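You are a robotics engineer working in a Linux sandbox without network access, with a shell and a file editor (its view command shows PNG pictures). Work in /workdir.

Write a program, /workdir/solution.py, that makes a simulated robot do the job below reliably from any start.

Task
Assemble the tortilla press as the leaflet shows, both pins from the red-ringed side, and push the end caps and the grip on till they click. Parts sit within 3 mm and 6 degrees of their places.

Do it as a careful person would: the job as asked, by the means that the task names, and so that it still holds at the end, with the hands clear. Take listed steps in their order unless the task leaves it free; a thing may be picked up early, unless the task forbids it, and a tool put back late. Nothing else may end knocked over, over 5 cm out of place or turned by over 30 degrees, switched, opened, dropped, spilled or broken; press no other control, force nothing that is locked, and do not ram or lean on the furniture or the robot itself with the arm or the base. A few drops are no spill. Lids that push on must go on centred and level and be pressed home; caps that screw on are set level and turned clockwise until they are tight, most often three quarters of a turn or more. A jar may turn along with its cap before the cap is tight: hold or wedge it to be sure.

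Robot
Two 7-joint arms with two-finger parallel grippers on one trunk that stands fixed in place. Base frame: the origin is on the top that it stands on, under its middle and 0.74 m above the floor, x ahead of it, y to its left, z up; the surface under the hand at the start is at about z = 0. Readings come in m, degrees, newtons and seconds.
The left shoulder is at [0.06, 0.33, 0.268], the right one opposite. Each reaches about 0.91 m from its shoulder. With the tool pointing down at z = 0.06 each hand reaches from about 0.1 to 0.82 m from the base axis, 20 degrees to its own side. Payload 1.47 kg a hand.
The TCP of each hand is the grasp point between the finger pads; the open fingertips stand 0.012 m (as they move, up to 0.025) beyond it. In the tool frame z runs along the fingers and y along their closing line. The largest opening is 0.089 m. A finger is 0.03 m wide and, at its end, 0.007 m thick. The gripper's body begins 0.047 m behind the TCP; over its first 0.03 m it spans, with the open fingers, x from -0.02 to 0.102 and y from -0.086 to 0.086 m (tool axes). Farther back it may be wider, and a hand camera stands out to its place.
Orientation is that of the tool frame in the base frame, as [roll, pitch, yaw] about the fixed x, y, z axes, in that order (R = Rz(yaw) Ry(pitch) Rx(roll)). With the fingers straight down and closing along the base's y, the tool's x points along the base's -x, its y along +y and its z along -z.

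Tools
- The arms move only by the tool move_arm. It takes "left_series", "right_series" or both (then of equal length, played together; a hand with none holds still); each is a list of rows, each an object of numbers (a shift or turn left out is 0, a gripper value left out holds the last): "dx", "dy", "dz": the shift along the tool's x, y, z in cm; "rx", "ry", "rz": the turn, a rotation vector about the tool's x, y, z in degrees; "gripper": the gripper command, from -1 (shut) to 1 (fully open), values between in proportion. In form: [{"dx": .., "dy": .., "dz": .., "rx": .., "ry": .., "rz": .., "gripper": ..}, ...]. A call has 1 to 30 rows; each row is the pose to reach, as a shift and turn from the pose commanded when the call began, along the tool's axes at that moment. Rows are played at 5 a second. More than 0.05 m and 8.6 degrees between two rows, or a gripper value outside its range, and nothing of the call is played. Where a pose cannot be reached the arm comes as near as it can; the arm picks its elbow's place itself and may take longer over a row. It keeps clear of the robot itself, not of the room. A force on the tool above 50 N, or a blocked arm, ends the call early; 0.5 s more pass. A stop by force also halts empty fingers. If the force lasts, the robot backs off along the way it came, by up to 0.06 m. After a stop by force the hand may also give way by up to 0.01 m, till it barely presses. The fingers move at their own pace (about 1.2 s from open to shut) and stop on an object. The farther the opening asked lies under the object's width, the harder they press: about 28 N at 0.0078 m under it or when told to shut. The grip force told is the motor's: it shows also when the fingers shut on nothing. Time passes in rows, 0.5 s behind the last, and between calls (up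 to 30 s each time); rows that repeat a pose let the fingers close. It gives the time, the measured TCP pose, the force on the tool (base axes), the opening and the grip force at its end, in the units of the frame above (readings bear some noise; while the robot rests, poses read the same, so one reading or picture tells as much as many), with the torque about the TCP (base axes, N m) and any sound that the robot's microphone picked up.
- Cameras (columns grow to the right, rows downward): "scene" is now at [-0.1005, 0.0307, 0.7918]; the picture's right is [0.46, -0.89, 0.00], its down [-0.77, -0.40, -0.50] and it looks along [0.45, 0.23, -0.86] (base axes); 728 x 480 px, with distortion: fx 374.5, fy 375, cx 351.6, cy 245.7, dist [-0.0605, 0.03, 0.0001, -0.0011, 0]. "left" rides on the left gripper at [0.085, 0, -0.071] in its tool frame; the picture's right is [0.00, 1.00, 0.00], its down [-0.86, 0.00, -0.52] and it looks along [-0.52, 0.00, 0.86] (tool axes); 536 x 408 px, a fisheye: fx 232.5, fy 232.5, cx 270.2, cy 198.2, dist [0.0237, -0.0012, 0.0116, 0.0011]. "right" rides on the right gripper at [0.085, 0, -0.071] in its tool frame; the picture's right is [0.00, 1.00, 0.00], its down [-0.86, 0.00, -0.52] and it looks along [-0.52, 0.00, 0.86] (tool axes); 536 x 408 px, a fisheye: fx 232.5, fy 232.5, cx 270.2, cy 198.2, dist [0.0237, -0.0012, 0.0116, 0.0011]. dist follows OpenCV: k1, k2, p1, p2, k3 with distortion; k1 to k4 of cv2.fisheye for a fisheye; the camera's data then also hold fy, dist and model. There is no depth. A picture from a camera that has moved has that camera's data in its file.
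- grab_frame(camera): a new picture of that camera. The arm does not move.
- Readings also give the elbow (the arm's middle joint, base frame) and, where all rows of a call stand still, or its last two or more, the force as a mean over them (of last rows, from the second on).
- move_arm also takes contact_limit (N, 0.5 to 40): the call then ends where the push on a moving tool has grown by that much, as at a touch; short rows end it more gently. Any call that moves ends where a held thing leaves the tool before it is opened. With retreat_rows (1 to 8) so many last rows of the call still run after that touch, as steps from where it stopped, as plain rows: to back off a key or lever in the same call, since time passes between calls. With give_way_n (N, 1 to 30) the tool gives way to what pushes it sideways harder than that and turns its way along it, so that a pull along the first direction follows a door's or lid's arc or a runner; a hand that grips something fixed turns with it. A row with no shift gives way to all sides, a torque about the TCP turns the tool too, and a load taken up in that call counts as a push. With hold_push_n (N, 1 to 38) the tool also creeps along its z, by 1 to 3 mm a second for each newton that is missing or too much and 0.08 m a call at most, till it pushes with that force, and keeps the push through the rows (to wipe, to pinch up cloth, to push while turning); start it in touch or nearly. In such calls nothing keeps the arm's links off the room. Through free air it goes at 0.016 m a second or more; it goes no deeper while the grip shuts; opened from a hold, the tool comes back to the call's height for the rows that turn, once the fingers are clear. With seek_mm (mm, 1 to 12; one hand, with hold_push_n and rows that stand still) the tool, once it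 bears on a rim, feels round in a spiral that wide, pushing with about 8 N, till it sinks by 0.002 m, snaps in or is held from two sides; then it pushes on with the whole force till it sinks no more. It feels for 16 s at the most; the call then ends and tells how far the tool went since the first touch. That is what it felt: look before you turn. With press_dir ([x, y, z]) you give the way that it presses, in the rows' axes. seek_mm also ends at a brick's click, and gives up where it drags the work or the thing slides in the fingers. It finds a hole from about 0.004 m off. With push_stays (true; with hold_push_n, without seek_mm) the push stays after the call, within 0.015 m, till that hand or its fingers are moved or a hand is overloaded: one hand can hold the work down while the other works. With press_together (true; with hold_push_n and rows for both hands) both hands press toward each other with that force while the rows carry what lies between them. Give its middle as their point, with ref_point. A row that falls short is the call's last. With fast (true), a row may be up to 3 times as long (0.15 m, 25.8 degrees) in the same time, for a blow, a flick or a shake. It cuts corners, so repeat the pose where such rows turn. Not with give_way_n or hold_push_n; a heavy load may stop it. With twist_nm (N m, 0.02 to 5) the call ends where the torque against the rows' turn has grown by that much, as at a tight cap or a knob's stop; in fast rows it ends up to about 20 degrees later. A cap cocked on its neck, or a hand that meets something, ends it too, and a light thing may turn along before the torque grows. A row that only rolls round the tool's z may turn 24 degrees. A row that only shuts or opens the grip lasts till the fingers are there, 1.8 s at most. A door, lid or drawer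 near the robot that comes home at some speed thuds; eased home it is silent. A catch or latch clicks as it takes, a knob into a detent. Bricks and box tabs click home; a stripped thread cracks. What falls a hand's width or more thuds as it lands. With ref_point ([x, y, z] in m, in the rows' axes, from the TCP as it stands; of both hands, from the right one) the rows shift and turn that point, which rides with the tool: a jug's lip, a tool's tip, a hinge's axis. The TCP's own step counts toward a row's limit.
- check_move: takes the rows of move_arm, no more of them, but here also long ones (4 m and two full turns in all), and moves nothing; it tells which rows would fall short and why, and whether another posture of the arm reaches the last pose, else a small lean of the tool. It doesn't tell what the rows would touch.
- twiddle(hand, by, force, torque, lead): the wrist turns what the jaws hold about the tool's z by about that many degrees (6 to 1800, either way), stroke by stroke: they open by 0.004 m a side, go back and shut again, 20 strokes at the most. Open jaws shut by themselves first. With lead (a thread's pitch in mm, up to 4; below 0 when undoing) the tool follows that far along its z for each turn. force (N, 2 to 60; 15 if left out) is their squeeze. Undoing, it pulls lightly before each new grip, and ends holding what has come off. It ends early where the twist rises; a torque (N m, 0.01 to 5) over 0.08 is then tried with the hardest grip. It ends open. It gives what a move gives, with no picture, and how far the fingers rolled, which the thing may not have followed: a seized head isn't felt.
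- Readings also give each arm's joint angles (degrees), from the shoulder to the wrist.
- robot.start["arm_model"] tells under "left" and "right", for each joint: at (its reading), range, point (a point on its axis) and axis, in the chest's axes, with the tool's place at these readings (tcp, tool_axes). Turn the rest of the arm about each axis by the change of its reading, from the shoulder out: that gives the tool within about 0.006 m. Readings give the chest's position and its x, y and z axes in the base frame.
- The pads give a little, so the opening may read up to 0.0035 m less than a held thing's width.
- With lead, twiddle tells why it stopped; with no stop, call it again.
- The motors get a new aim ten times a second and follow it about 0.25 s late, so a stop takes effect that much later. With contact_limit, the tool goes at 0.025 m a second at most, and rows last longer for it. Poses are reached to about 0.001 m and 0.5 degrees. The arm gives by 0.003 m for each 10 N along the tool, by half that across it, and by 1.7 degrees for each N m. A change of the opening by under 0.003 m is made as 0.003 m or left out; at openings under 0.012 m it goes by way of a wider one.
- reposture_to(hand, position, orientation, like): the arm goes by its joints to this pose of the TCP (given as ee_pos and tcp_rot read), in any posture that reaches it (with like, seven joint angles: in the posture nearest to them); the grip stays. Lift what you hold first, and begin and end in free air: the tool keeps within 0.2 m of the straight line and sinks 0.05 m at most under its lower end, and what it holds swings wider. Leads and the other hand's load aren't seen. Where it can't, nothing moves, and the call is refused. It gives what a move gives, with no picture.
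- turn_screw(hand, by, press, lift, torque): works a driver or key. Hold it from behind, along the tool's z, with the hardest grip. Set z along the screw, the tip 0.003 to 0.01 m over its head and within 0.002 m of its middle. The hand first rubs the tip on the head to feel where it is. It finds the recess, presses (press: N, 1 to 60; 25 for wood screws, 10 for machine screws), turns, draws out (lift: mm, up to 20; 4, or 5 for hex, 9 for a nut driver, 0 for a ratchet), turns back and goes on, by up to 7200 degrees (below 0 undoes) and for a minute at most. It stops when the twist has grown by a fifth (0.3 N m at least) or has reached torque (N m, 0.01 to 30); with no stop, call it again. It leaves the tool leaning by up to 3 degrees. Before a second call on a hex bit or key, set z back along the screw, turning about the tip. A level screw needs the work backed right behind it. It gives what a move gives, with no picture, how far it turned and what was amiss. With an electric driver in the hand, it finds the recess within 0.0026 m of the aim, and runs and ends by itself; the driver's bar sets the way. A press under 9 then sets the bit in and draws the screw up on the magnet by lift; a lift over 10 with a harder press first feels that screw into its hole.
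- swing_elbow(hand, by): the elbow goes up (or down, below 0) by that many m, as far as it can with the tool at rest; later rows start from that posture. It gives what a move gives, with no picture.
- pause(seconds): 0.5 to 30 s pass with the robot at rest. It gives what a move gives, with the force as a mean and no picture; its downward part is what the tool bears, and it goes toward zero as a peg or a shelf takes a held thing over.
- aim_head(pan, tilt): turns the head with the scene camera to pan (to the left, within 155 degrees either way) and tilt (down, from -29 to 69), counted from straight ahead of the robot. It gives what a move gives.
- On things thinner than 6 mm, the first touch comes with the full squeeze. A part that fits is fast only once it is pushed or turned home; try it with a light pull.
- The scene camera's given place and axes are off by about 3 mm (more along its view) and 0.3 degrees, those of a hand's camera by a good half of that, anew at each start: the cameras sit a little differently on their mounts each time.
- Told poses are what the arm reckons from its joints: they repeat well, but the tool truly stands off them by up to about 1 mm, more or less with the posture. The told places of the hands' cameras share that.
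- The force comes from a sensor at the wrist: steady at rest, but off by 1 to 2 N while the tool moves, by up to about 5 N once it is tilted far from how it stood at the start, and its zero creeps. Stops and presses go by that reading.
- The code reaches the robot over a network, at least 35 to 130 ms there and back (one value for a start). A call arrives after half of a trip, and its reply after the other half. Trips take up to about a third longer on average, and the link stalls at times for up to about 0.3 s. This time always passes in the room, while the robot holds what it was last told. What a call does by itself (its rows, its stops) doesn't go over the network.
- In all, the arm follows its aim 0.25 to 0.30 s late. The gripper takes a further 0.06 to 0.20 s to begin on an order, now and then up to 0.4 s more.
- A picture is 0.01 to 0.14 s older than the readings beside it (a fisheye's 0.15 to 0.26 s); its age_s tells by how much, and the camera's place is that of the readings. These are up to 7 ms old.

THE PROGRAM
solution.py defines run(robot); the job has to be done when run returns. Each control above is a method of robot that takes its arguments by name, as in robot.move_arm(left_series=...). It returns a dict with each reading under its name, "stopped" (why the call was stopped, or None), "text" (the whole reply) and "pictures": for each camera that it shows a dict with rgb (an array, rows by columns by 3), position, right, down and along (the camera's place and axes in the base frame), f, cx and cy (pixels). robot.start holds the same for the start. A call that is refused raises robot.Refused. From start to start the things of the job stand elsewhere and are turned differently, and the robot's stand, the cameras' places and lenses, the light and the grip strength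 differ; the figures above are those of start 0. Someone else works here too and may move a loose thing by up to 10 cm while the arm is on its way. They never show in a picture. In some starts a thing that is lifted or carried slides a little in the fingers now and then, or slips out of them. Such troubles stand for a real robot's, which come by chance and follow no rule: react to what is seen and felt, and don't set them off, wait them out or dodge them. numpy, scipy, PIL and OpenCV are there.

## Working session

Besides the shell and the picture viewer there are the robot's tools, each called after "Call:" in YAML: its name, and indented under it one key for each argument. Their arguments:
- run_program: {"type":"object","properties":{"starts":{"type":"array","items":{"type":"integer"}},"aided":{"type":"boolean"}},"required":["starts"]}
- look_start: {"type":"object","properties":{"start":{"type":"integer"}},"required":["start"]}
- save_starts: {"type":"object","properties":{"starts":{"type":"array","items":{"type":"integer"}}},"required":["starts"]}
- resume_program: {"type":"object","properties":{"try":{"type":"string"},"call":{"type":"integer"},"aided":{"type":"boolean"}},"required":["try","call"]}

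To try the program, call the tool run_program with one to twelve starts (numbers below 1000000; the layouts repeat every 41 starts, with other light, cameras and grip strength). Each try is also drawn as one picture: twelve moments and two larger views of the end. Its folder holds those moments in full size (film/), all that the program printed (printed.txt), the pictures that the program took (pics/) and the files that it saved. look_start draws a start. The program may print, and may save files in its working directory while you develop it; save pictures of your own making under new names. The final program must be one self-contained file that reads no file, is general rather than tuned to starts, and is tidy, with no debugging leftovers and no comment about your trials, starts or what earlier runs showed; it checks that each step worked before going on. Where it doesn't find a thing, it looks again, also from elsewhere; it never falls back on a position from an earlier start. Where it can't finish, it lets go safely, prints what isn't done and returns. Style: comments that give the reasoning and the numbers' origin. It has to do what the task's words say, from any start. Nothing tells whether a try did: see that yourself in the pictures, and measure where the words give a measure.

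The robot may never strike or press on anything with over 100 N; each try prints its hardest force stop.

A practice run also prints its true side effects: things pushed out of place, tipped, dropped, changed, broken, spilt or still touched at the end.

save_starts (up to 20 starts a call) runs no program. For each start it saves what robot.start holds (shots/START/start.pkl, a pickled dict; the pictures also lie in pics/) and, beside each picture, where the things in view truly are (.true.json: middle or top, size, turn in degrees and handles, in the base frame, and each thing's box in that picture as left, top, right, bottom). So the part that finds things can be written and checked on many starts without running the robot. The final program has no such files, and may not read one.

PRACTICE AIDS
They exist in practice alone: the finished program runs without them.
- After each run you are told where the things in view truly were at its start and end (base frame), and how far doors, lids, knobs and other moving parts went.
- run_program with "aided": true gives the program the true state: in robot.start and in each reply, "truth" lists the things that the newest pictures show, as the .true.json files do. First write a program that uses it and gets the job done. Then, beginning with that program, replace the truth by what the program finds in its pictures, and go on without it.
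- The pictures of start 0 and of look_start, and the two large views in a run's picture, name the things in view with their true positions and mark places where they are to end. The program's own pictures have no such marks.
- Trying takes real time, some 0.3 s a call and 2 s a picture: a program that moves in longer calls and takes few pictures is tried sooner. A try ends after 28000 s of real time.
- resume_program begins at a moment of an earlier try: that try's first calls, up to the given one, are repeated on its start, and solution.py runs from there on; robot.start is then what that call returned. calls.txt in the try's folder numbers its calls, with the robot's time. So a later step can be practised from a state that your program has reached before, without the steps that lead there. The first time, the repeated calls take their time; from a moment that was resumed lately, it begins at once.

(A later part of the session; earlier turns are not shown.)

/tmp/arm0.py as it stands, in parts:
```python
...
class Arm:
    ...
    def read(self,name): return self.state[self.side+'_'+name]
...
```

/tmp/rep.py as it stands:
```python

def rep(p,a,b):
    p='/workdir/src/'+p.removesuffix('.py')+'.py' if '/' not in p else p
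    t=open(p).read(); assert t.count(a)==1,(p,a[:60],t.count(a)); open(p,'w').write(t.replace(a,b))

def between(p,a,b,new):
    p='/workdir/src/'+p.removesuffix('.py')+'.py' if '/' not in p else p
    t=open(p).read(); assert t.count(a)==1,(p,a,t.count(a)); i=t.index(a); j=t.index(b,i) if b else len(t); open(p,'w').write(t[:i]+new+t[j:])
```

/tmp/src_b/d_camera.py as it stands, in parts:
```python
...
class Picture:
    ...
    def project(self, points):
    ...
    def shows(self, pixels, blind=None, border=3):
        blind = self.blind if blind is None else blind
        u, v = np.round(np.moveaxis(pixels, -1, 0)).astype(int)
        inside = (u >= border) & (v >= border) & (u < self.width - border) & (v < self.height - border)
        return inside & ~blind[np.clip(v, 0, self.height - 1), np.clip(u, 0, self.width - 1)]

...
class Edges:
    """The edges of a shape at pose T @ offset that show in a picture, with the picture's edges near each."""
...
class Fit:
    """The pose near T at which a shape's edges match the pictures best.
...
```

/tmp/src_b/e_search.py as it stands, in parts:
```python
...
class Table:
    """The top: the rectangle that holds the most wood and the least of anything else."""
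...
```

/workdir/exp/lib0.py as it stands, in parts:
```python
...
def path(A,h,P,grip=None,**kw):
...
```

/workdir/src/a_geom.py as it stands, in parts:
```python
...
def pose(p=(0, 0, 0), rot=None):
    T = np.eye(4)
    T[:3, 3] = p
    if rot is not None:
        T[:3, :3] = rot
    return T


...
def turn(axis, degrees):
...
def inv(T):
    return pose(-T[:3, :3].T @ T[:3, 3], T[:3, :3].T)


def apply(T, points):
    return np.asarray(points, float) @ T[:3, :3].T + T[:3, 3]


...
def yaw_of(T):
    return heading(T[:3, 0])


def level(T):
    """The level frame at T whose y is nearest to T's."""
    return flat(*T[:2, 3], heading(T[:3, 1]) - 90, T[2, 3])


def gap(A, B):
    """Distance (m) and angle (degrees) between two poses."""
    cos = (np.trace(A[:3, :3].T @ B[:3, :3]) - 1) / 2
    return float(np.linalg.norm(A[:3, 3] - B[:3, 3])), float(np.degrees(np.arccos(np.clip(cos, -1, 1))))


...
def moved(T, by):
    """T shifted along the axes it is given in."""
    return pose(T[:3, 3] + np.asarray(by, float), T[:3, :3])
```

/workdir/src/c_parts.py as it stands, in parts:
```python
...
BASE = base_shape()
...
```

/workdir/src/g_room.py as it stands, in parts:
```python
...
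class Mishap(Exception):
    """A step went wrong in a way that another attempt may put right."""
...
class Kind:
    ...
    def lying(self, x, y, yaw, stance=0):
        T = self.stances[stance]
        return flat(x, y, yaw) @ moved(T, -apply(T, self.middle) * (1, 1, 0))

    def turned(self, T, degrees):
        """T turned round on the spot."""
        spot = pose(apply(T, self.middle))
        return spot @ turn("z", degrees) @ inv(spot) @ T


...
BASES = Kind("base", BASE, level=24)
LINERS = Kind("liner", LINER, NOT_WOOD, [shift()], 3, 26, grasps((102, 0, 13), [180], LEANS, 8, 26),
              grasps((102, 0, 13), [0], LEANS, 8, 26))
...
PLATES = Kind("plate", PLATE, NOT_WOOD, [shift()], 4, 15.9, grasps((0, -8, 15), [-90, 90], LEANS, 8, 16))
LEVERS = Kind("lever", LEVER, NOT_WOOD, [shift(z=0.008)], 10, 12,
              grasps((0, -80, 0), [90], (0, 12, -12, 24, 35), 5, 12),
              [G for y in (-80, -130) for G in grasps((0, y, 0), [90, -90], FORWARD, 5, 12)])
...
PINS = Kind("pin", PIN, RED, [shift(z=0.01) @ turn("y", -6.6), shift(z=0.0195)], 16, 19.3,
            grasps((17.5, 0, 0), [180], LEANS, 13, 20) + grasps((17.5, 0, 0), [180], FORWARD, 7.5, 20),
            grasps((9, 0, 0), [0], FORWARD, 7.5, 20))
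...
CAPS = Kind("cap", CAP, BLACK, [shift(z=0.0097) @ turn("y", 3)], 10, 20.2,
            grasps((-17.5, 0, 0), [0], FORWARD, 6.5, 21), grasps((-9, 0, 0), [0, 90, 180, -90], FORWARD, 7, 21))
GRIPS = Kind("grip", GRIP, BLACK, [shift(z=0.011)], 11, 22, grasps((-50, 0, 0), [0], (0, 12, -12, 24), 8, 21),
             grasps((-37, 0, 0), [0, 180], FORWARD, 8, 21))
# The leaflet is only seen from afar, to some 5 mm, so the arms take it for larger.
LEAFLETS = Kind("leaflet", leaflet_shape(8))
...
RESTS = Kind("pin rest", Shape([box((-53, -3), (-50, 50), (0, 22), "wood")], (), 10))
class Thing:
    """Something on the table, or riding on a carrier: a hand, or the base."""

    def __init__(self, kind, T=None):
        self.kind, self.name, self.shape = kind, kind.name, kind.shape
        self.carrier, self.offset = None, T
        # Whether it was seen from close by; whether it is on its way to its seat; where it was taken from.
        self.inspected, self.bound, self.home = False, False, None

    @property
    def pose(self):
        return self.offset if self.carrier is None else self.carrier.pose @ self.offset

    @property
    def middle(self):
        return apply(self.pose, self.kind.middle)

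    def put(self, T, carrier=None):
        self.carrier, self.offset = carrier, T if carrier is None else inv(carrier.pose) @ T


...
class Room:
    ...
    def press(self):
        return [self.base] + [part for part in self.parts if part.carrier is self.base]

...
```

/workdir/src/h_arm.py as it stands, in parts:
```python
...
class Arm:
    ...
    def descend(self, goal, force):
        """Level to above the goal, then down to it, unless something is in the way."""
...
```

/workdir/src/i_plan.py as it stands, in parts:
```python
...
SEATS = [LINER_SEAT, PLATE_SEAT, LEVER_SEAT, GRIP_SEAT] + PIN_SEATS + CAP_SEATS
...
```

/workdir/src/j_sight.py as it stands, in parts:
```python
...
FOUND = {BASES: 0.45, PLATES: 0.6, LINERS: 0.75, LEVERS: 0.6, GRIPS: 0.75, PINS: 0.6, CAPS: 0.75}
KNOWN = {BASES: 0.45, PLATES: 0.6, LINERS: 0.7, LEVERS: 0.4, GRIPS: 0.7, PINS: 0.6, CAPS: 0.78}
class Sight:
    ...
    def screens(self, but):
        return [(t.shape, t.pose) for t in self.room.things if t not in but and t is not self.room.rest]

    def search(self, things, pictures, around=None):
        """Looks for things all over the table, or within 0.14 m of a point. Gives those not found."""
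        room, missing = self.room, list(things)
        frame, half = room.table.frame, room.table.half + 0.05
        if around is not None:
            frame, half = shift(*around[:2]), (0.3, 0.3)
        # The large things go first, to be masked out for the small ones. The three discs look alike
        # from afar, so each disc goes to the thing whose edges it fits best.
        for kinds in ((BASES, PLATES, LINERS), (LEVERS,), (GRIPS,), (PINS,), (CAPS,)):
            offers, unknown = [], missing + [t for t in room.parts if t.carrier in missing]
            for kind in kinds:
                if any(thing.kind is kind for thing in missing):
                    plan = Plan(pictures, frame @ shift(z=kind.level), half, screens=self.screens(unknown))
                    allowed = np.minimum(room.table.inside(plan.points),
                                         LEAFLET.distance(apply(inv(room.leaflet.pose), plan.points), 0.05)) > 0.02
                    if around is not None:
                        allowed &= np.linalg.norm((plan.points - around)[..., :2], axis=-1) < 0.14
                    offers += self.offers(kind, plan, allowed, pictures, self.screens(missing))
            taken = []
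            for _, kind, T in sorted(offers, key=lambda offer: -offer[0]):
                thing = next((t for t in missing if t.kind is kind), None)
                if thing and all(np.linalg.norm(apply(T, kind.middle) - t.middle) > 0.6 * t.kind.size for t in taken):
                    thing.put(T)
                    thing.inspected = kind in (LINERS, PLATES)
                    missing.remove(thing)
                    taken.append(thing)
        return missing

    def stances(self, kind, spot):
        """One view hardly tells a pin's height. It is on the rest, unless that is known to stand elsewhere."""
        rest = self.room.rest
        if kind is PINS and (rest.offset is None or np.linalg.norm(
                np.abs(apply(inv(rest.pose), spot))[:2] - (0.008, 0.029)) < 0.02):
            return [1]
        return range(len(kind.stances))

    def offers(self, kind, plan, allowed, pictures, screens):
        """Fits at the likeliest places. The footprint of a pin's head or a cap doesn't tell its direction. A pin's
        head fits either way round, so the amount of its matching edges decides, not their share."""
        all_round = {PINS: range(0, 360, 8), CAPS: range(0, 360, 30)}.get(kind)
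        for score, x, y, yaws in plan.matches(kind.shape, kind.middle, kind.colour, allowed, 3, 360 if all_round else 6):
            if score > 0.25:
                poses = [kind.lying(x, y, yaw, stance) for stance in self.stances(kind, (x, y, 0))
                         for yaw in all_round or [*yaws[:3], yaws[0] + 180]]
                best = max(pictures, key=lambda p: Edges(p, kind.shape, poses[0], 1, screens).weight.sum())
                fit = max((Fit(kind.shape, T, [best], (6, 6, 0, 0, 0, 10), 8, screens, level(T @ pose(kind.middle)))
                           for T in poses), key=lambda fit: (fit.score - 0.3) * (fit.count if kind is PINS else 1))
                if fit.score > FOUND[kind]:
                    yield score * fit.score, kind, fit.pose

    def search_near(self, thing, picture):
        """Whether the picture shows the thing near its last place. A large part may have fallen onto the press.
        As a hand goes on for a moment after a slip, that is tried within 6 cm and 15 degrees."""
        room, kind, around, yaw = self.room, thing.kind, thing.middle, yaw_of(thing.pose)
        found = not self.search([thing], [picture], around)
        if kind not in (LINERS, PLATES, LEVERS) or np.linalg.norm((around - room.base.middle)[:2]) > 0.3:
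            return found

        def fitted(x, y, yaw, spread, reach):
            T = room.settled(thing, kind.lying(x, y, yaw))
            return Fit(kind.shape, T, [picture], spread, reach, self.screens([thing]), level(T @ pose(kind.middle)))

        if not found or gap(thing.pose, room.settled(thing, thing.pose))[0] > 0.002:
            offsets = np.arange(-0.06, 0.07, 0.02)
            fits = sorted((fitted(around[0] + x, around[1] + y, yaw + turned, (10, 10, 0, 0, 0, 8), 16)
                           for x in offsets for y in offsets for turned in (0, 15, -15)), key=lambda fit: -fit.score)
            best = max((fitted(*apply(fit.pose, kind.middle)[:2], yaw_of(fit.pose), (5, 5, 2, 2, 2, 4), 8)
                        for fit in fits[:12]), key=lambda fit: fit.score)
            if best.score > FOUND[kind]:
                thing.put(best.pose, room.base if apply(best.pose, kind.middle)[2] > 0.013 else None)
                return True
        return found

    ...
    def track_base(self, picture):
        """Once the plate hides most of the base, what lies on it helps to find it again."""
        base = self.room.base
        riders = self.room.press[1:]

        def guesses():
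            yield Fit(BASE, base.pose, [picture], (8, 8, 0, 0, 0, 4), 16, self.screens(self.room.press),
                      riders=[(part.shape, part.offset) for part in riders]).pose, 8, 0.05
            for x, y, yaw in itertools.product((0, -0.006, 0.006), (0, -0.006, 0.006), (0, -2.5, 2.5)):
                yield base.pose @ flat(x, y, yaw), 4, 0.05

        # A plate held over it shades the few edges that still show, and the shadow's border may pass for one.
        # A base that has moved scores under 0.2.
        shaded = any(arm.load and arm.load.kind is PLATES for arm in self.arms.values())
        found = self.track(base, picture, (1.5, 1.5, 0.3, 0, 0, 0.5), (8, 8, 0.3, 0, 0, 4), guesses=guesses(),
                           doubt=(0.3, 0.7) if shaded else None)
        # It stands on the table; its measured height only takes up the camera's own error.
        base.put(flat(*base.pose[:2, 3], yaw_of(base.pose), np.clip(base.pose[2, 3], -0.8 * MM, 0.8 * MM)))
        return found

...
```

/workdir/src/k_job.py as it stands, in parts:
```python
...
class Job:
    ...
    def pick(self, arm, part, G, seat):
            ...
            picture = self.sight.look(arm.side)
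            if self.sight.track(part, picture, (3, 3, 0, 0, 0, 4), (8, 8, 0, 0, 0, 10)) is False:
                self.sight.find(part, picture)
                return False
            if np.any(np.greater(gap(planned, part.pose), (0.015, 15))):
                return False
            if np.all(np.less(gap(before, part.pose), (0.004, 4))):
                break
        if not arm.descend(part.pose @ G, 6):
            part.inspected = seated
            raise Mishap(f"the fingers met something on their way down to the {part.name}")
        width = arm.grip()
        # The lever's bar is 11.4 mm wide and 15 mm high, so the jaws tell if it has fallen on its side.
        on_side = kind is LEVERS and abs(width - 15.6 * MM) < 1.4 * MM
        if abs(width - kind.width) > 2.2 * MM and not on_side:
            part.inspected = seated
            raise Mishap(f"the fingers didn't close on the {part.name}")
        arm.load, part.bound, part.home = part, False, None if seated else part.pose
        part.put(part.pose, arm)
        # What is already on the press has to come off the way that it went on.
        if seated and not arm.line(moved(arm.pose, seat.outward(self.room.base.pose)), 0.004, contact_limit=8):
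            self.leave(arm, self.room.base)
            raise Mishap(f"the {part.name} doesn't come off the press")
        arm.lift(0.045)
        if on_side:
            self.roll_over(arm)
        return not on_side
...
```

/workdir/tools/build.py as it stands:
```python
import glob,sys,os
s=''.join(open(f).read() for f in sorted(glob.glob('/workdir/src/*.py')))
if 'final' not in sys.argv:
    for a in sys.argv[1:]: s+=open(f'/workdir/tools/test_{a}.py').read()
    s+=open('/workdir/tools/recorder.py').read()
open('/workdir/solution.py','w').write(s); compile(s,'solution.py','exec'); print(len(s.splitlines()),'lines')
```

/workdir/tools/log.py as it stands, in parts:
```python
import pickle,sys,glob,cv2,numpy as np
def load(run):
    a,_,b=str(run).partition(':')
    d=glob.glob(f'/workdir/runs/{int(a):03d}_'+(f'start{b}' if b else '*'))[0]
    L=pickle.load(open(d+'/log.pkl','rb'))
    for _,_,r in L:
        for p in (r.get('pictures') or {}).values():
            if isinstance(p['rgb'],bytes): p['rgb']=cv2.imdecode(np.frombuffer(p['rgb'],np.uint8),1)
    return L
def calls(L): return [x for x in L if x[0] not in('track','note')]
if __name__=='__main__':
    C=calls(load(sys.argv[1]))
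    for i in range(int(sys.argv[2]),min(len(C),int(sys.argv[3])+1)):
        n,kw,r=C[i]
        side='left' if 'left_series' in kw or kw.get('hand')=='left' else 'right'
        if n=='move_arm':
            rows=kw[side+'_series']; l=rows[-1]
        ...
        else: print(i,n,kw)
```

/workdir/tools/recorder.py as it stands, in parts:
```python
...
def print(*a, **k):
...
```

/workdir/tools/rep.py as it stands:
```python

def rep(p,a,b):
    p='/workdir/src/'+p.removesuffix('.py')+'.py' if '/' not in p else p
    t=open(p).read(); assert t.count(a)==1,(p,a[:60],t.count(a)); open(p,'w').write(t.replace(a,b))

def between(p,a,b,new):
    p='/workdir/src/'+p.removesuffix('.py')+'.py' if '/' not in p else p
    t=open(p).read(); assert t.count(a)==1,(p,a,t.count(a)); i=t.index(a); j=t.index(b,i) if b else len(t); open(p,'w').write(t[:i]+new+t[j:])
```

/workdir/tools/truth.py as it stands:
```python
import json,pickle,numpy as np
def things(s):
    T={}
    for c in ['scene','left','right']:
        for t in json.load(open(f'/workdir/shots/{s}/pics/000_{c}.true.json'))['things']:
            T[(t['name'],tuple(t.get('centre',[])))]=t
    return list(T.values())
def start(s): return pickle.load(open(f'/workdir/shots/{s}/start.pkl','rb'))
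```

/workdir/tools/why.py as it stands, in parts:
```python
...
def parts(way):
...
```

```bash
cd /workdir && for s in 1 8; do grep -A22 "TEST DROP lever" runs/026_start$s/trace.txt | cut -c1-130 | grep -v recover; done; python3 tools/log.py 26:1 204 208 | cut -c1-200;  python3 tools/log.py 26:8 167 171 | cut -c1-200; ls runs/026_start8/pics | sed -n 1,3p
```

```text
TEST DROP lever (18.7 95.7 87.5 | 0.0 0.0 1.1) settled (402.1 -119.9 37.4 | -4.4 0.0 -40.4)
Mishap: the lever slipped (test)
#200 t=354.5 inspect lever
   swing {'hand': 'right', 'by': 0.028051751133792983} [7.1, -33.1, 20.9, 157.2, 13.9, 55.1, -43.5]
   #203 search lever MISSING
   near lever True on press (404.1 -118.5 35.3 | -5.2 -6.3 -39.6) 0.66
   swing {'hand': 'right', 'by': 0.03223806507484161} [17.4, -44.5, 17.3, 164.3, 14.0, 59.7, 11.0]
   swing {'hand': 'right', 'by': 0.03442910151942329} [21.4, -57.1, 19.3, 169.5, 17.2, 67.0, 55.3]
   #208 search lever MISSING
   near lever True on press (402.9 -118.7 40.1 | -3.6 -2.1 -39.5) 0.52
#208 t=376.4 pick lever left lean 0 at (402.9 -118.7 40.1 | -3.6 -2.1 -39.5)
   #216 track lever True 0.90/0.90/0.90 n=169 d=(-0.3 1.8 0.1 | -0.0 0.0 -0.1)
   #217 t=404.6 l lim=6 F=[-0.5, 1.0, 1.2] w=0.0258 TOUCH
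Mishap: the fingers met something on their way down to the lever
#218 t=405.8 review 
#218 t=405.8 inspect base
   #220 search base(326.7 -177.7 0.0 | 0.0 0.0 134.3)
   near base True None (326.7 -177.7 0.0 | 0.0 0.0 134.3) 0.05
   #220 track base True 0.66/0.65/0.72/0.43/0.35 n=178 d=(0.1 0.2 0.1 | 0.0 0.0 2.2)
#220 t=408.0 pick lever left lean 0 at (245.5 -236.8 39.6 | -3.6 -2.1 138.4)
TEST DROP lever (121.0 87.2 67.2 | 0.0 0.0 -23.0) settled (481.4 -290.5 27.7 | -6.6 0.0 -117.3)
Mishap: the lever slipped (test)
#162 t=299.1 inspect lever
   #166 search lever(493.7 -279.3 8.0 | 0.0 0.0 -114.2)
   near lever True on press (485.9 -278.2 34.8 | -4.9 -2.7 -113.9) 0.57
   #169 search lever(501.6 -291.5 8.0 | 0.0 0.0 -112.2)
   near lever True on press (486.8 -278.4 32.7 | -5.4 -2.8 -113.8) 0.48
#169 t=319.0 pick lever right lean 0 at (486.8 -278.4 32.7 | -5.4 -2.8 -113.8)
   #173 track lever True 0.42/0.46/0.42 n=173 d=(-0.5 1.4 0.2 | -0.0 0.0 -0.1)
   #174 t=340.6 r lim=6 F=[-0.5, -0.3, 1.1] w=0.026 TOUCH
Mishap: the fingers met something on their way down to the lever
#175 t=342.0 review 
#175 t=342.0 inspect base
   #178 search base(401.0 -165.9 0.0 | 0.0 0.0 179.8)
   near base True None (401.0 -165.9 0.0 | 0.0 0.0 179.8) 0.13
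   #178 track base True 0.51/0.52/0.49/0.34/0.19 n=255 d=(0.1 -0.0 -0.0 | 0.0 0.0 0.0)
#178 t=345.3 pick lever left lean 0 at (292.4 -258.2 31.8 | -5.4 -2.8 160.3)
   #183 track lever False 0.06/0.06/0.06 n=165 d=(0.0 0.0 0.0 | 0.0 0.0 0.0)
#183 t=355.1 find lever
   #183 search lever(530.9 -281.1 8.0 | 0.0 0.0 -117.1)
204 r 7 [-2.37, -4.68, 0.1, -0.11, 0.08, 48.61, 1.0] {} -> [0.2636, -0.1899, 0.1569] [180.0, 0.0, 11.6] w 0.0887 0.1 F [0.0, 0.3, 0.0] 372.0   
205 swing_elbow {'hand': 'right', 'by': 0.03223806507484161}
206 r 7 [-4.29, -0.34, 0.07, -0.08, 0.01, 41.67, 1.0] {} -> [0.2206, -0.1951, 0.1557] [179.9, -0.4, -30.0] w 0.0887 0.1 F [-0.1, 0.1, 0.0] 375.1   
207 swing_elbow {'hand': 'right', 'by': 0.03442910151942329}
208 grab_frame {'camera': 'right'}
167 r 5 [6.69, -2.64, -0.02, -0.07, 0.18, -37.46, 1.0] {} -> [0.3959, -0.2823, 0.1564] [-179.9, -0.1, 97.4] w 0.0889 0.0 F [0.1, -0.4, -0.1] 317.6   
168 r 4 [4.43, 0.45, 0.0, 0.01, 0.1, -22.48, 1.0] {} -> [0.3947, -0.2378, 0.1567] [179.7, -0.2, 119.8] w 0.0889 0.1 F [0.0, -0.4, -0.3] 319.0   
169 grab_frame {'camera': 'right'}
170 r 7 [-0.6, 0.52, 1.64, -0.13, -2.5, 50.29, -0.42] {} -> [0.4022, -0.2403, 0.1404] [179.1, 1.8, 69.5] w 0.026 0.0 F [0.0, -0.4, -0.2] 333.4   
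171 r 7 [0.06, 0.77, 1.65, 1.58, -3.28, 50.19, -0.42] {} -> [0.4095, -0.2432, 0.1238] [177.9, 3.9, 19.1] w 0.026 0.0 F [-0.3, -0.6, -0.1] 335.4   
000_left.json
000_left.png
000_right.json
```

```bash
cd /workdir && python3 - <<'EOF'
import sys; sys.path.insert(0,'/workdir/tools')
from log import *
ims=[]
for run,n in (('26:1',203),('26:8',166),('26:29',153),('26:15',41)):
    C=calls(load(run)); p=list(C[n][2]['pictures'].values())[0]['rgb']; ims.append(p[:,:,::-1][:340,40:500])
cv2.imwrite('/tmp/m.png',np.vstack([np.hstack(ims[:2]),np.hstack(ims[2:])]))
EOF
```

```text
(no output)
```

View /tmp/m.png

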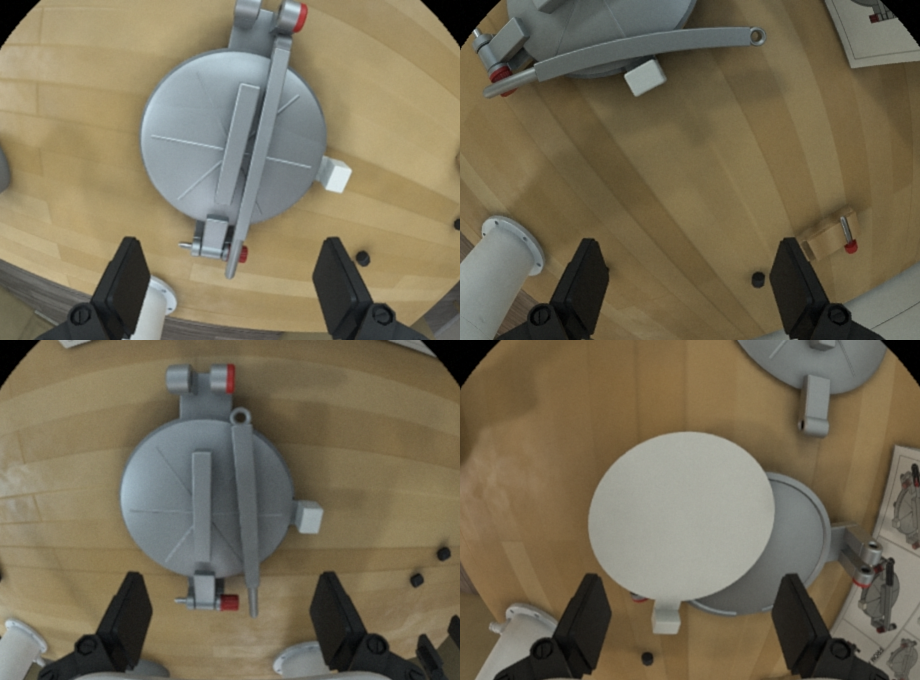

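```bash
cd /workdir && cat tools/held.py | head -50; cat tools/offline.py | head -40
```

```text
"""held.py RUN: estimate vs truth for held things"""
import sys,glob; sys.path.insert(0,'/workdir/tools')
from show import *
NAME={'pin':'press pin','cap':'end cap','grip':'lever grip','lever':'press lever','plate':'pressing plate','liner':'press liner','base':'tortilla press base'}
CEN={'pin':(-21.5,0,0),'cap':(-9,0,0),'grip':(-37.4,0,0),'lever':(0,-113,0),'plate':(0,-20,13),'liner':(16.5,0,11),'base':(0,0,36)}
def truth_of(r,name,near):
    T=r.get('truth'); T=T['things'] if isinstance(T,dict) else T
    c=[t for t in T or [] if t['name']==NAME[name]]
    return min(c,key=lambda t:np.linalg.norm(np.array(t['centre'])-near)) if c else None
if __name__=='__main__':
  for d in sorted(glob.glob(f'/workdir/runs/{int(sys.argv[1]):03d}_*')):
    st=d.split('start')[-1]; L=load(f'{sys.argv[1]}:{st}'); C=calls(L); last=None
    for x in L:
        if x[0]=='track' and x[1]['held']:
            t=x[1]; n=t['name']; c=np.array(CEN[n])*MM
            tr=truth_of(C[t['n']][2],n,apply(t['after'],c))
            if tr is None: continue
            e0,e1=[(np.array(tr['centre'])-apply(t[k],c))@t[k][:3,:3]*1000 for k in ('before','after')]
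            if np.abs(np.r_[e0,e1]).max()>float(sys.argv[2]) or tr['tilt'] not in (0,90):
                pitch=Rotation.from_matrix(t['after'][:3,:3]).as_euler('xyz',True)
                print(st,t['n'],n,t['ok'],np.round(t['scores'],2),'true-before',e0.round(1),'true-after',e1.round(1),'tilt',tr['tilt'],'est',pitch[:2].round(1))
"""Room from the truth of a saved start."""
import sys,time; sys.path.insert(0,'/workdir/tools')
from dev import *
import truth
ns=loadsrc(); globals().update({k:v for k,v in ns.items() if k!='__name__'})
np.set_printoptions(precision=3,suppress=True,linewidth=200)
def tool(S,side): return pose(S[side+'_ee_pos'],Rotation.from_euler('xyz',S[side+'_tcp_rot'],degrees=True).as_matrix())
def pics(S):
    out=[]
    for c,d in S['pictures'].items():
        p=Picture(d)
        for side in('left','right'):
            T=tool(S,side); m,r=Posture(side,T,S[side+'_opening'],S[side+'_elbow']).balls()
            if side==c:
                p.cover([apply(T,x) for x in hand_outline(S[side+'_opening'])]); p.cover_balls(m[0,-6:],r[-6:])
            else: p.cover_balls(m[0],r)
            p.cover([apply(shift(*SHOULDER[side][:2]),s.corners) for s in COLUMN.solids])
        p.cover([s.corners for s in POLE.solids])
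        out.append(p)
    return out
import os
def true_room(s,rng=None):
    S=truth.start(s); room=Room(); tt=truth.things(s)
    f=f'/tmp/table{s}.pkl'
    if not os.path.exists(f):
        t=Table(pics(S)); pickle.dump((t.frame,t.half),open(f,'wb'))
    room.table=Table.__new__(Table); room.table.frame,room.table.half=pickle.load(open(f,'rb'))
    get=lambda n:[t for t in tt if t['name']==n]
    P=lambda t,z=0,dy=0:flat(*t['centre'][:2],t['yaw']+dy,z)
    flip=lambda:180*int(rng.integers(2)) if rng is not None else 0
    room.leaflet.put(P(get('leaflet')[0])); room.table.face(room.leaflet.pose)
    room.base.put(P(get('tortilla press base')[0]))
    li,pl,le,gr,p1,p2,c1,c2=room.parts
    li.put(P(get('press liner')[0])@shift(-.0165,0,0)); pl.put(P(get('pressing plate')[0])@shift(0,.02,0))
    le.put(P(get('press lever')[0],.008,flip())@shift(0,.113,0)); gr.put(P(get('lever grip')[0],.011,90+flip())@shift(.0375,0,0))
    r=get('pin rest')[0]; room.rest.put(P(r)@shift(.028,0,0))
    for p,t in zip((p1,p2),get('press pin')): p.put(flat(*t['centre'][:2],r['yaw'],.0195)@shift(.0215,0,0))
    for p,t in zip((c1,c2),get('end cap')): p.put(P(t,.01,flip())@shift(.009,0,0))
    return room
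```

```bash
cd /workdir && cat > tools/rebase.py <<'EOF'
"""Fresh search for the base, with what rides on it, in logged pictures (base taken to have been 6 cm off)."""
import sys,glob,time; sys.path.insert(0,'/workdir/tools')
from offline import *
from log import load,calls
KIND={k.name:k for k in (LEAFLETS,RESTS,BASES,LINERS,PLATES,LEVERS,GRIPS,PINS,CAPS)}
rng=np.random.default_rng(0); stats=[]
for d in sorted(glob.glob(f'/workdir/runs/{int(sys.argv[1]):03d}_*'))[int(sys.argv[2])::2]:
    st=d.split('start')[-1]; L=load(f'{sys.argv[1]}:{st}'); C=calls(L); seen=set()
    f=f'/tmp/table{int(st)%41}.pkl'
    for x in L:
        if x[0]!='track' or x[1]['name']!='base' or not x[1]['ok']: continue
        t=x[1]; data=list(C[t['n']][2]['pictures'].values())[0]; B=t['after']
        if C[t['n']][0]!='grab_frame': continue
        p=Picture(data); p.frame=t['frame']; p.blind=np.unpackbits(t['blind'])[:p.blind.size].reshape(p.blind.shape).astype(p.blind.dtype)
        if p.shows(p.project(apply(B,BASE.hull))).mean()<float(sys.argv[3]): continue
        room=Room(); room.table=Table.__new__(Table); room.table.frame,room.table.half=np.eye(4),np.array([2.,2.])
        others=[room.leaflet,room.rest]+room.parts; names=[n for n,_ in t['screens']]
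        if 'pin rest' not in names: others.remove(room.rest)
        room.base.put(B); held=False
        for o,(n,T) in zip(others,t['screens']):
            on=o in room.parts and np.linalg.norm((apply(T,o.kind.middle)-B[:3,3])[:2])<0.14 and T[2,3]>0.021
            if on and np.linalg.norm((inv(B)@T-SEATS[room.parts.index(o)].pose)[:3,3])>0.01: held=True
            o.put(T,room.base if on else None)
        k=len(room.press)-1
        if held or k<2 or k in seen: continue
        seen.add(k)
        a=rng.uniform(0,6.28); room.base.put(moved(B,(0.06*np.cos(a),0.06*np.sin(a),0))@turn('z',rng.uniform(-20,20)))
        sight=Sight(None,room,{}); t0=time.time()
        miss=sight.search([room.base],[p],room.base.middle); e=gap(room.base.pose,B)
        stats.append('missing' if miss else 'ok' if e[0]<0.004 and e[1]<3 else 'WRONG')
        if stats[-1]!='ok': print(st,t['n'],'riders',k,stats[-1],'%.0f mm %.0f deg'%(e[0]*1000,e[1]),'%.1fs'%(time.time()-t0),flush=True)
print({s:stats.count(s) for s in set(stats)})
EOF
export OMP_NUM_THREADS=1 OPENBLAS_NUM_THREADS=1; (python3 tools/rebase.py 25 0 0.6 > /tmp/a.txt 2>&1 & python3 tools/rebase.py 25 1 0.6 > /tmp/b.txt 2>&1; wait; cat /tmp/a.txt /tmp/b.txt | cut -c1-150 | tail -40)
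```

```text
54 106 riders 3 WRONG 6 mm 0 deg 0.4s
54 124 riders 4 missing 60 mm 9 deg 0.6s
54 180 riders 7 missing 60 mm 19 deg 0.7s
54 218 riders 8 WRONG 5 mm 0 deg 0.8s
56 80 riders 3 missing 60 mm 3 deg 0.5s
56 96 riders 4 missing 60 mm 15 deg 0.4s
56 136 riders 6 missing 60 mm 5 deg 0.6s
56 152 riders 7 missing 60 mm 19 deg 0.6s
58 94 riders 3 missing 60 mm 9 deg 0.4s
58 110 riders 4 missing 60 mm 8 deg 0.8s
58 150 riders 6 missing 60 mm 6 deg 0.9s
58 166 riders 7 missing 60 mm 7 deg 1.2s
58 220 riders 8 missing 60 mm 6 deg 0.9s
60 182 riders 7 missing 60 mm 14 deg 1.1s
62 114 riders 3 WRONG 6 mm 0 deg 0.6s
62 157 riders 5 WRONG 5 mm 0 deg 0.8s
62 192 riders 7 missing 60 mm 16 deg 1.1s
62 242 riders 8 WRONG 1 mm 180 deg 0.9s
{'WRONG': 5, 'missing': 13, 'ok': 18}
53 91 riders 3 missing 60 mm 19 deg 0.8s
53 155 riders 4 missing 60 mm 17 deg 0.4s
53 211 riders 7 missing 60 mm 20 deg 1.0s
55 108 riders 3 missing 60 mm 2 deg 0.7s
55 222 riders 8 WRONG 1 mm 180 deg 0.6s
57 51 riders 2 WRONG 4 mm 0 deg 0.4s
57 146 riders 4 WRONG 5 mm 0 deg 0.6s
57 170 riders 5 WRONG 5 mm 0 deg 0.7s
57 262 riders 8 missing 60 mm 7 deg 0.7s
59 125 riders 3 missing 60 mm 16 deg 0.4s
59 235 riders 8 missing 60 mm 14 deg 1.1s
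61 98 riders 3 missing 60 mm 18 deg 0.8s
61 114 riders 4 missing 60 mm 12 deg 0.6s
61 176 riders 7 missing 60 mm 18 deg 0.8s
63 210 riders 8 WRONG 0 mm 180 deg 0.9s
{'WRONG': 5, 'ok': 27, 'missing': 10}
```

```bash
cd /workdir && cat > /tmp/e6.py <<'EOF'
exec(open('/workdir/tools/rep.py').read())
rep('j_sight','offers += self.offers(kind, plan, allowed, pictures, self.screens(missing))','offers += self.offers(kind, plan, allowed, pictures, self.screens(unknown))')
rep('j_sight','''        all_round = {PINS: range(0, 360, 8), CAPS: range(0, 360, 30)}.get(kind)
''','''        all_round = {PINS: range(0, 360, 8), CAPS: range(0, 360, 30)}.get(kind)
        riders = self.room.riders if kind is BASES else ()
''')
rep('j_sight','''                fit = max((Fit(kind.shape, T, [best], (6, 6, 0, 0, 0, 10), 8, screens, level(T @ pose(kind.middle)))
                           for T in poses), key=lambda fit: (fit.score - 0.3) * (fit.count if kind is PINS else 1))
''','''                fits = (Fit(kind.shape, T, [best], (6, 6, 0, 0, 0, 10), 16 if riders else 8, screens,
                            level(T @ pose(kind.middle)), riders) for T in poses)
                fit = max(fits, key=lambda fit: (fit.score - 0.3) * (fit.count if kind is PINS else 1))
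''')
rep('j_sight','''        riders = self.room.press[1:]

''','''
''')
rep('j_sight','riders=[(part.shape, part.offset) for part in riders]).pose, 8, 0.05','riders=self.room.riders).pose, 8, 0.05')
rep('g_room','''    @property
    def standing(self):''','''    @property
    def riders(self):
        return [(part.shape, part.offset) for part in self.press[1:]]

    @property
    def standing(self):''')
rep('j_sight','''            if best.score > FOUND[kind]:
                thing.put(best.pose, room.base''','''            if best.score > KNOWN[kind]:
                thing.put(best.pose, room.base''')
EOF
python3 /tmp/e6.py; python3 tools/build.py; export OMP_NUM_THREADS=1 OPENBLAS_NUM_THREADS=1; (python3 tools/rebase.py 25 0 0.6 > /tmp/a.txt 2>&1 & python3 tools/rebase.py 25 1 0.6 > /tmp/b.txt 2>&1; wait; cat /tmp/a.txt /tmp/b.txt | cut -c1-150 | tail -40)
```

```text
2273 lines
54 180 riders 7 WRONG 2 mm 180 deg 5.0s
54 218 riders 8 WRONG 5 mm 0 deg 5.4s
58 166 riders 7 missing 60 mm 7 deg 4.2s
58 220 riders 8 missing 60 mm 6 deg 3.4s
62 192 riders 7 WRONG 1 mm 179 deg 5.0s
62 242 riders 8 WRONG 1 mm 180 deg 3.7s
{'WRONG': 4, 'ok': 30, 'missing': 2}
53 211 riders 7 WRONG 1 mm 178 deg 4.7s
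55 222 riders 8 WRONG 1 mm 179 deg 3.7s
57 262 riders 8 missing 60 mm 7 deg 5.9s
63 210 riders 8 WRONG 1 mm 178 deg 3.6s
{'WRONG': 3, 'missing': 1, 'ok': 38}
```

```bash
cd /workdir && cat > /tmp/e7.py <<'EOF'
exec(open('/workdir/tools/rep.py').read())
between('j_sight','    def offers(','    def search_near(','''    def offers(self, kind, plan, allowed, pictures, screens):
        """Fits at the likeliest places. The footprint of a pin's head or a cap doesn't tell its direction. A pin's
        head fits either way round, so the amount of its matching edges decides, not their share."""
        def fitted(T):
            return Fit(kind.shape, T, [picture], (6, 6, 0, 0, 0, 10), 16 if riders else 8, screens,
                       level(T @ pose(kind.middle)), riders)

        def merit(fit):
            return (fit.score - 0.3) * (fit.count if kind is PINS else 1)

        riders = self.room.riders if kind is BASES else ()
        all_round = {PINS: range(0, 360, 8), CAPS: range(0, 360, 30)}.get(kind)
        matches = plan.matches(kind.shape, kind.middle, kind.colour, allowed, 3, 360 if all_round else 6)
        for score, x, y, yaws in (match for match in matches if match[0] > 0.25):
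            # What rides on the base blurs its footprint, and it seldom turns far.
            yaws = all_round or [*yaws[:3], yaws[0] + 180] + [yaw_of(self.room.base.pose) + a for a in range(-20, 21, 10) if riders]
            poses = [kind.lying(x, y, yaw, stance) for stance in self.stances(kind, (x, y, 0)) for yaw in yaws]
            picture = max(pictures, key=lambda p: Edges(p, kind.shape, poses[0], 1, screens).weight.sum())
            fit = max(map(fitted, poses), key=merit)
            fit = max(fit, fitted(kind.turned(fit.pose, 180)), key=merit)
            if fit.score > FOUND[kind]:
                yield score * fit.score, kind, fit.pose

''')
EOF
python3 /tmp/e7.py; python3 tools/build.py; export OMP_NUM_THREADS=1 OPENBLAS_NUM_THREADS=1; (python3 tools/rebase.py 25 0 0.6 > /tmp/a.txt 2>&1 & python3 tools/rebase.py 25 1 0.6 > /tmp/b.txt 2>&1; wait; cat /tmp/a.txt /tmp/b.txt | cut -c1-150 | tail -40)
```

```text
2280 lines
54 218 riders 8 WRONG 5 mm 0 deg 13.9s
{'ok': 35, 'WRONG': 1}
{'ok': 42}
```

```bash
cd /workdir && cat > /tmp/e8.py <<'EOF'
exec(open('/workdir/tools/rep.py').read())
rep('j_sight','''            # What rides on the base blurs its footprint, and it seldom turns far.
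            yaws = all_round or [*yaws[:3], yaws[0] + 180] + [yaw_of(self.room.base.pose) + a for a in range(-20, 21, 10) if riders]
''','''            yaws = all_round or [*yaws[:3], yaws[0] + 180]
            if riders:
                # They blur the base's footprint, so turns close to its last one are tried too.
                yaws += [yaw_of(self.room.base.pose) + turned for turned in range(-20, 21, 10)]
''')
rep('j_sight','''            fits = sorted((fitted(around[0] + x, around[1] + y, yaw + turned, (10, 10, 0, 0, 0, 8), 16)
                           for x in offsets for y in offsets for turned in (0, 15, -15)), key=lambda fit: -fit.score)
            best = max((fitted(*apply(fit.pose, kind.middle)[:2], yaw_of(fit.pose), (5, 5, 2, 2, 2, 4), 8)
                        for fit in fits[:12]), key=lambda fit: fit.score)
''','''            fits = sorted((fitted(around[0] + x, around[1] + y, yaw + turned, (10, 10, 0, 0, 0, 8), 16)
                           for x in offsets for y in offsets for turned in (0, 15, -15)), key=Fit.evidence)
            best = max((fitted(*apply(fit.pose, kind.middle)[:2], yaw_of(fit.pose), (5, 5, 2, 2, 2, 4), 8)
                        for fit in fits[-12:]), key=Fit.evidence)
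''')
rep('j_sight','if kind not in (LINERS, PLATES, LEVERS) or','if kind not in LARGE or')
rep('j_sight','''        def merit(fit):
            return (fit.score - 0.3) * (fit.count if kind is PINS else 1)

''','''        merit = Fit.evidence if kind is PINS else lambda fit: fit.score
''')
open('/workdir/src/d_camera.py','a').write('''
    def evidence(self):
        """The amount of matching edges beyond the 30 % that chance gives."""
        return (self.score - 0.3) * self.count
''')
rep('g_room','''# The leaflet is only seen''','''LARGE = (LINERS, PLATES, LEVERS)
# The leaflet is only seen''')
rep('k_job','''        if not arm.descend(part.pose @ G, 6):
            part.inspected = seated
''','''        # If the grip fails, the part is searched anew; a small one on the press can't have gone far.
        part.inspected = seated and kind not in LARGE
        if not arm.descend(part.pose @ G, 6):
''')
rep('k_job','''and not on_side:
            part.inspected = seated
            raise Mishap(f"the fingers didn't close on the {part.name}")
        arm.load, part.bound, part.home = part, False, None if seated else part.pose
''','''and not on_side:
            raise Mishap(f"the fingers didn't close on the {part.name}")
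        arm.load, part.inspected, part.bound, part.home = part, True, False, None if seated else part.pose
''')
EOF
python3 /tmp/e8.py; tail -8 src/d_camera.py; python3 tools/build.py; sed -n '/def offers/,/def track(/p' src/j_sight.py
```

```text
                T = place(x)
        self.pose, seen = T, edges_near(T, 3)
        self.count = sum(e.weight.sum() for e in seen)
        self.score = sum(e.weight @ np.minimum(e.pull(T, 0.9)[2], 1) for e in seen) / max(self.count, 1e-9)

    def evidence(self):
        """The amount of matching edges beyond the 30 % that chance gives."""
        return (self.score - 0.3) * self.count
2285 lines
    def offers(self, kind, plan, allowed, pictures, screens):
        """Fits at the likeliest places. The footprint of a pin's head or a cap doesn't tell its direction. A pin's
        head fits either way round, so the amount of its matching edges decides, not their share."""
        def fitted(T):
            return Fit(kind.shape, T, [picture], (6, 6, 0, 0, 0, 10), 16 if riders else 8, screens,
                       level(T @ pose(kind.middle)), riders)

        merit = Fit.evidence if kind is PINS else lambda fit: fit.score
        riders = self.room.riders if kind is BASES else ()
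        all_round = {PINS: range(0, 360, 8), CAPS: range(0, 360, 30)}.get(kind)
        matches = plan.matches(kind.shape, kind.middle, kind.colour, allowed, 3, 360 if all_round else 6)
        for score, x, y, yaws in (match for match in matches if match[0] > 0.25):
            yaws = all_round or [*yaws[:3], yaws[0] + 180]
            if riders:
                # They blur the base's footprint, so turns close to its last one are tried too.
                yaws += [yaw_of(self.room.base.pose) + turned for turned in range(-20, 21, 10)]
            poses = [kind.lying(x, y, yaw, stance) for stance in self.stances(kind, (x, y, 0)) for yaw in yaws]
            picture = max(pictures, key=lambda p: Edges(p, kind.shape, poses[0], 1, screens).weight.sum())
            fit = max(map(fitted, poses), key=merit)
            fit = max(fit, fitted(kind.turned(fit.pose, 180)), key=merit)
            if fit.score > FOUND[kind]:
                yield score * fit.score, kind, fit.pose

    def search_near(self, thing, picture):
        """Whether the picture shows the thing near its last place. A large part may have fallen onto the press.
        As a hand goes on for a moment after a slip, that is tried within 6 cm and 15 degrees."""
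        room, kind, around, yaw = self.room, thing.kind, thing.middle, yaw_of(thing.pose)
        found = not self.search([thing], [picture], around)
        if kind not in LARGE or np.linalg.norm((around - room.base.middle)[:2]) > 0.3:
            return found

        def fitted(x, y, yaw, spread, reach):
            T = room.settled(thing, kind.lying(x, y, yaw))
            return Fit(kind.shape, T, [picture], spread, reach, self.screens([thing]), level(T @ pose(kind.middle)))

        if not found or gap(thing.pose, room.settled(thing, thing.pose))[0] > 0.002:
            offsets = np.arange(-0.06, 0.07, 0.02)
            fits = sorted((fitted(around[0] + x, around[1] + y, yaw + turned, (10, 10, 0, 0, 0, 8), 16)
                           for x in offsets for y in offsets for turned in (0, 15, -15)), key=Fit.evidence)
            best = max((fitted(*apply(fit.pose, kind.middle)[:2], yaw_of(fit.pose), (5, 5, 2, 2, 2, 4), 8)
                        for fit in fits[-12:]), key=Fit.evidence)
            if best.score > KNOWN[kind]:
                thing.put(best.pose, room.base if apply(best.pose, kind.middle)[2] > 0.013 else None)
                return True
        return found

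    def find(self, thing, picture=None):
        """Finds a thing that isn't where it was: nearby first, then anywhere, from all sides."""
        thing.inspected = False
        if thing.offset is not None:
            if picture and not self.search([thing], [picture], thing.middle):
                return
            picture = self.view(thing.middle + 0.06 * ring("z", (0, 0, 0), 0, 1, 8), UP, 0.2)
            if picture and self.search_near(thing, picture):
                return
        pictures = self.fill_in(self.look_round())
        if self.search([thing], pictures) and self.search([thing], self.fill_in(pictures, thing)):
            raise Mishap(f"the {thing.name} is nowhere to be seen")

    def track(self, thing, picture, tight, loose, pivot=None, guesses=(), doubt=None):
```

```bash
cd /workdir && cat > /tmp/e9.py <<'EOF'
exec(open('/workdir/tools/rep.py').read())
rep('j_sight','''                thing.put(best.pose, room.base if apply(best.pose, kind.middle)[2] > 0.013 else None)
''','''                raised = apply(best.pose, kind.middle)[2] - kind.stances[0][2, 3]
                thing.put(best.pose, room.base if raised > 0.004 else None)
''')
EOF
python3 /tmp/e9.py; python3 tools/build.py
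```

```text
2286 lines
```

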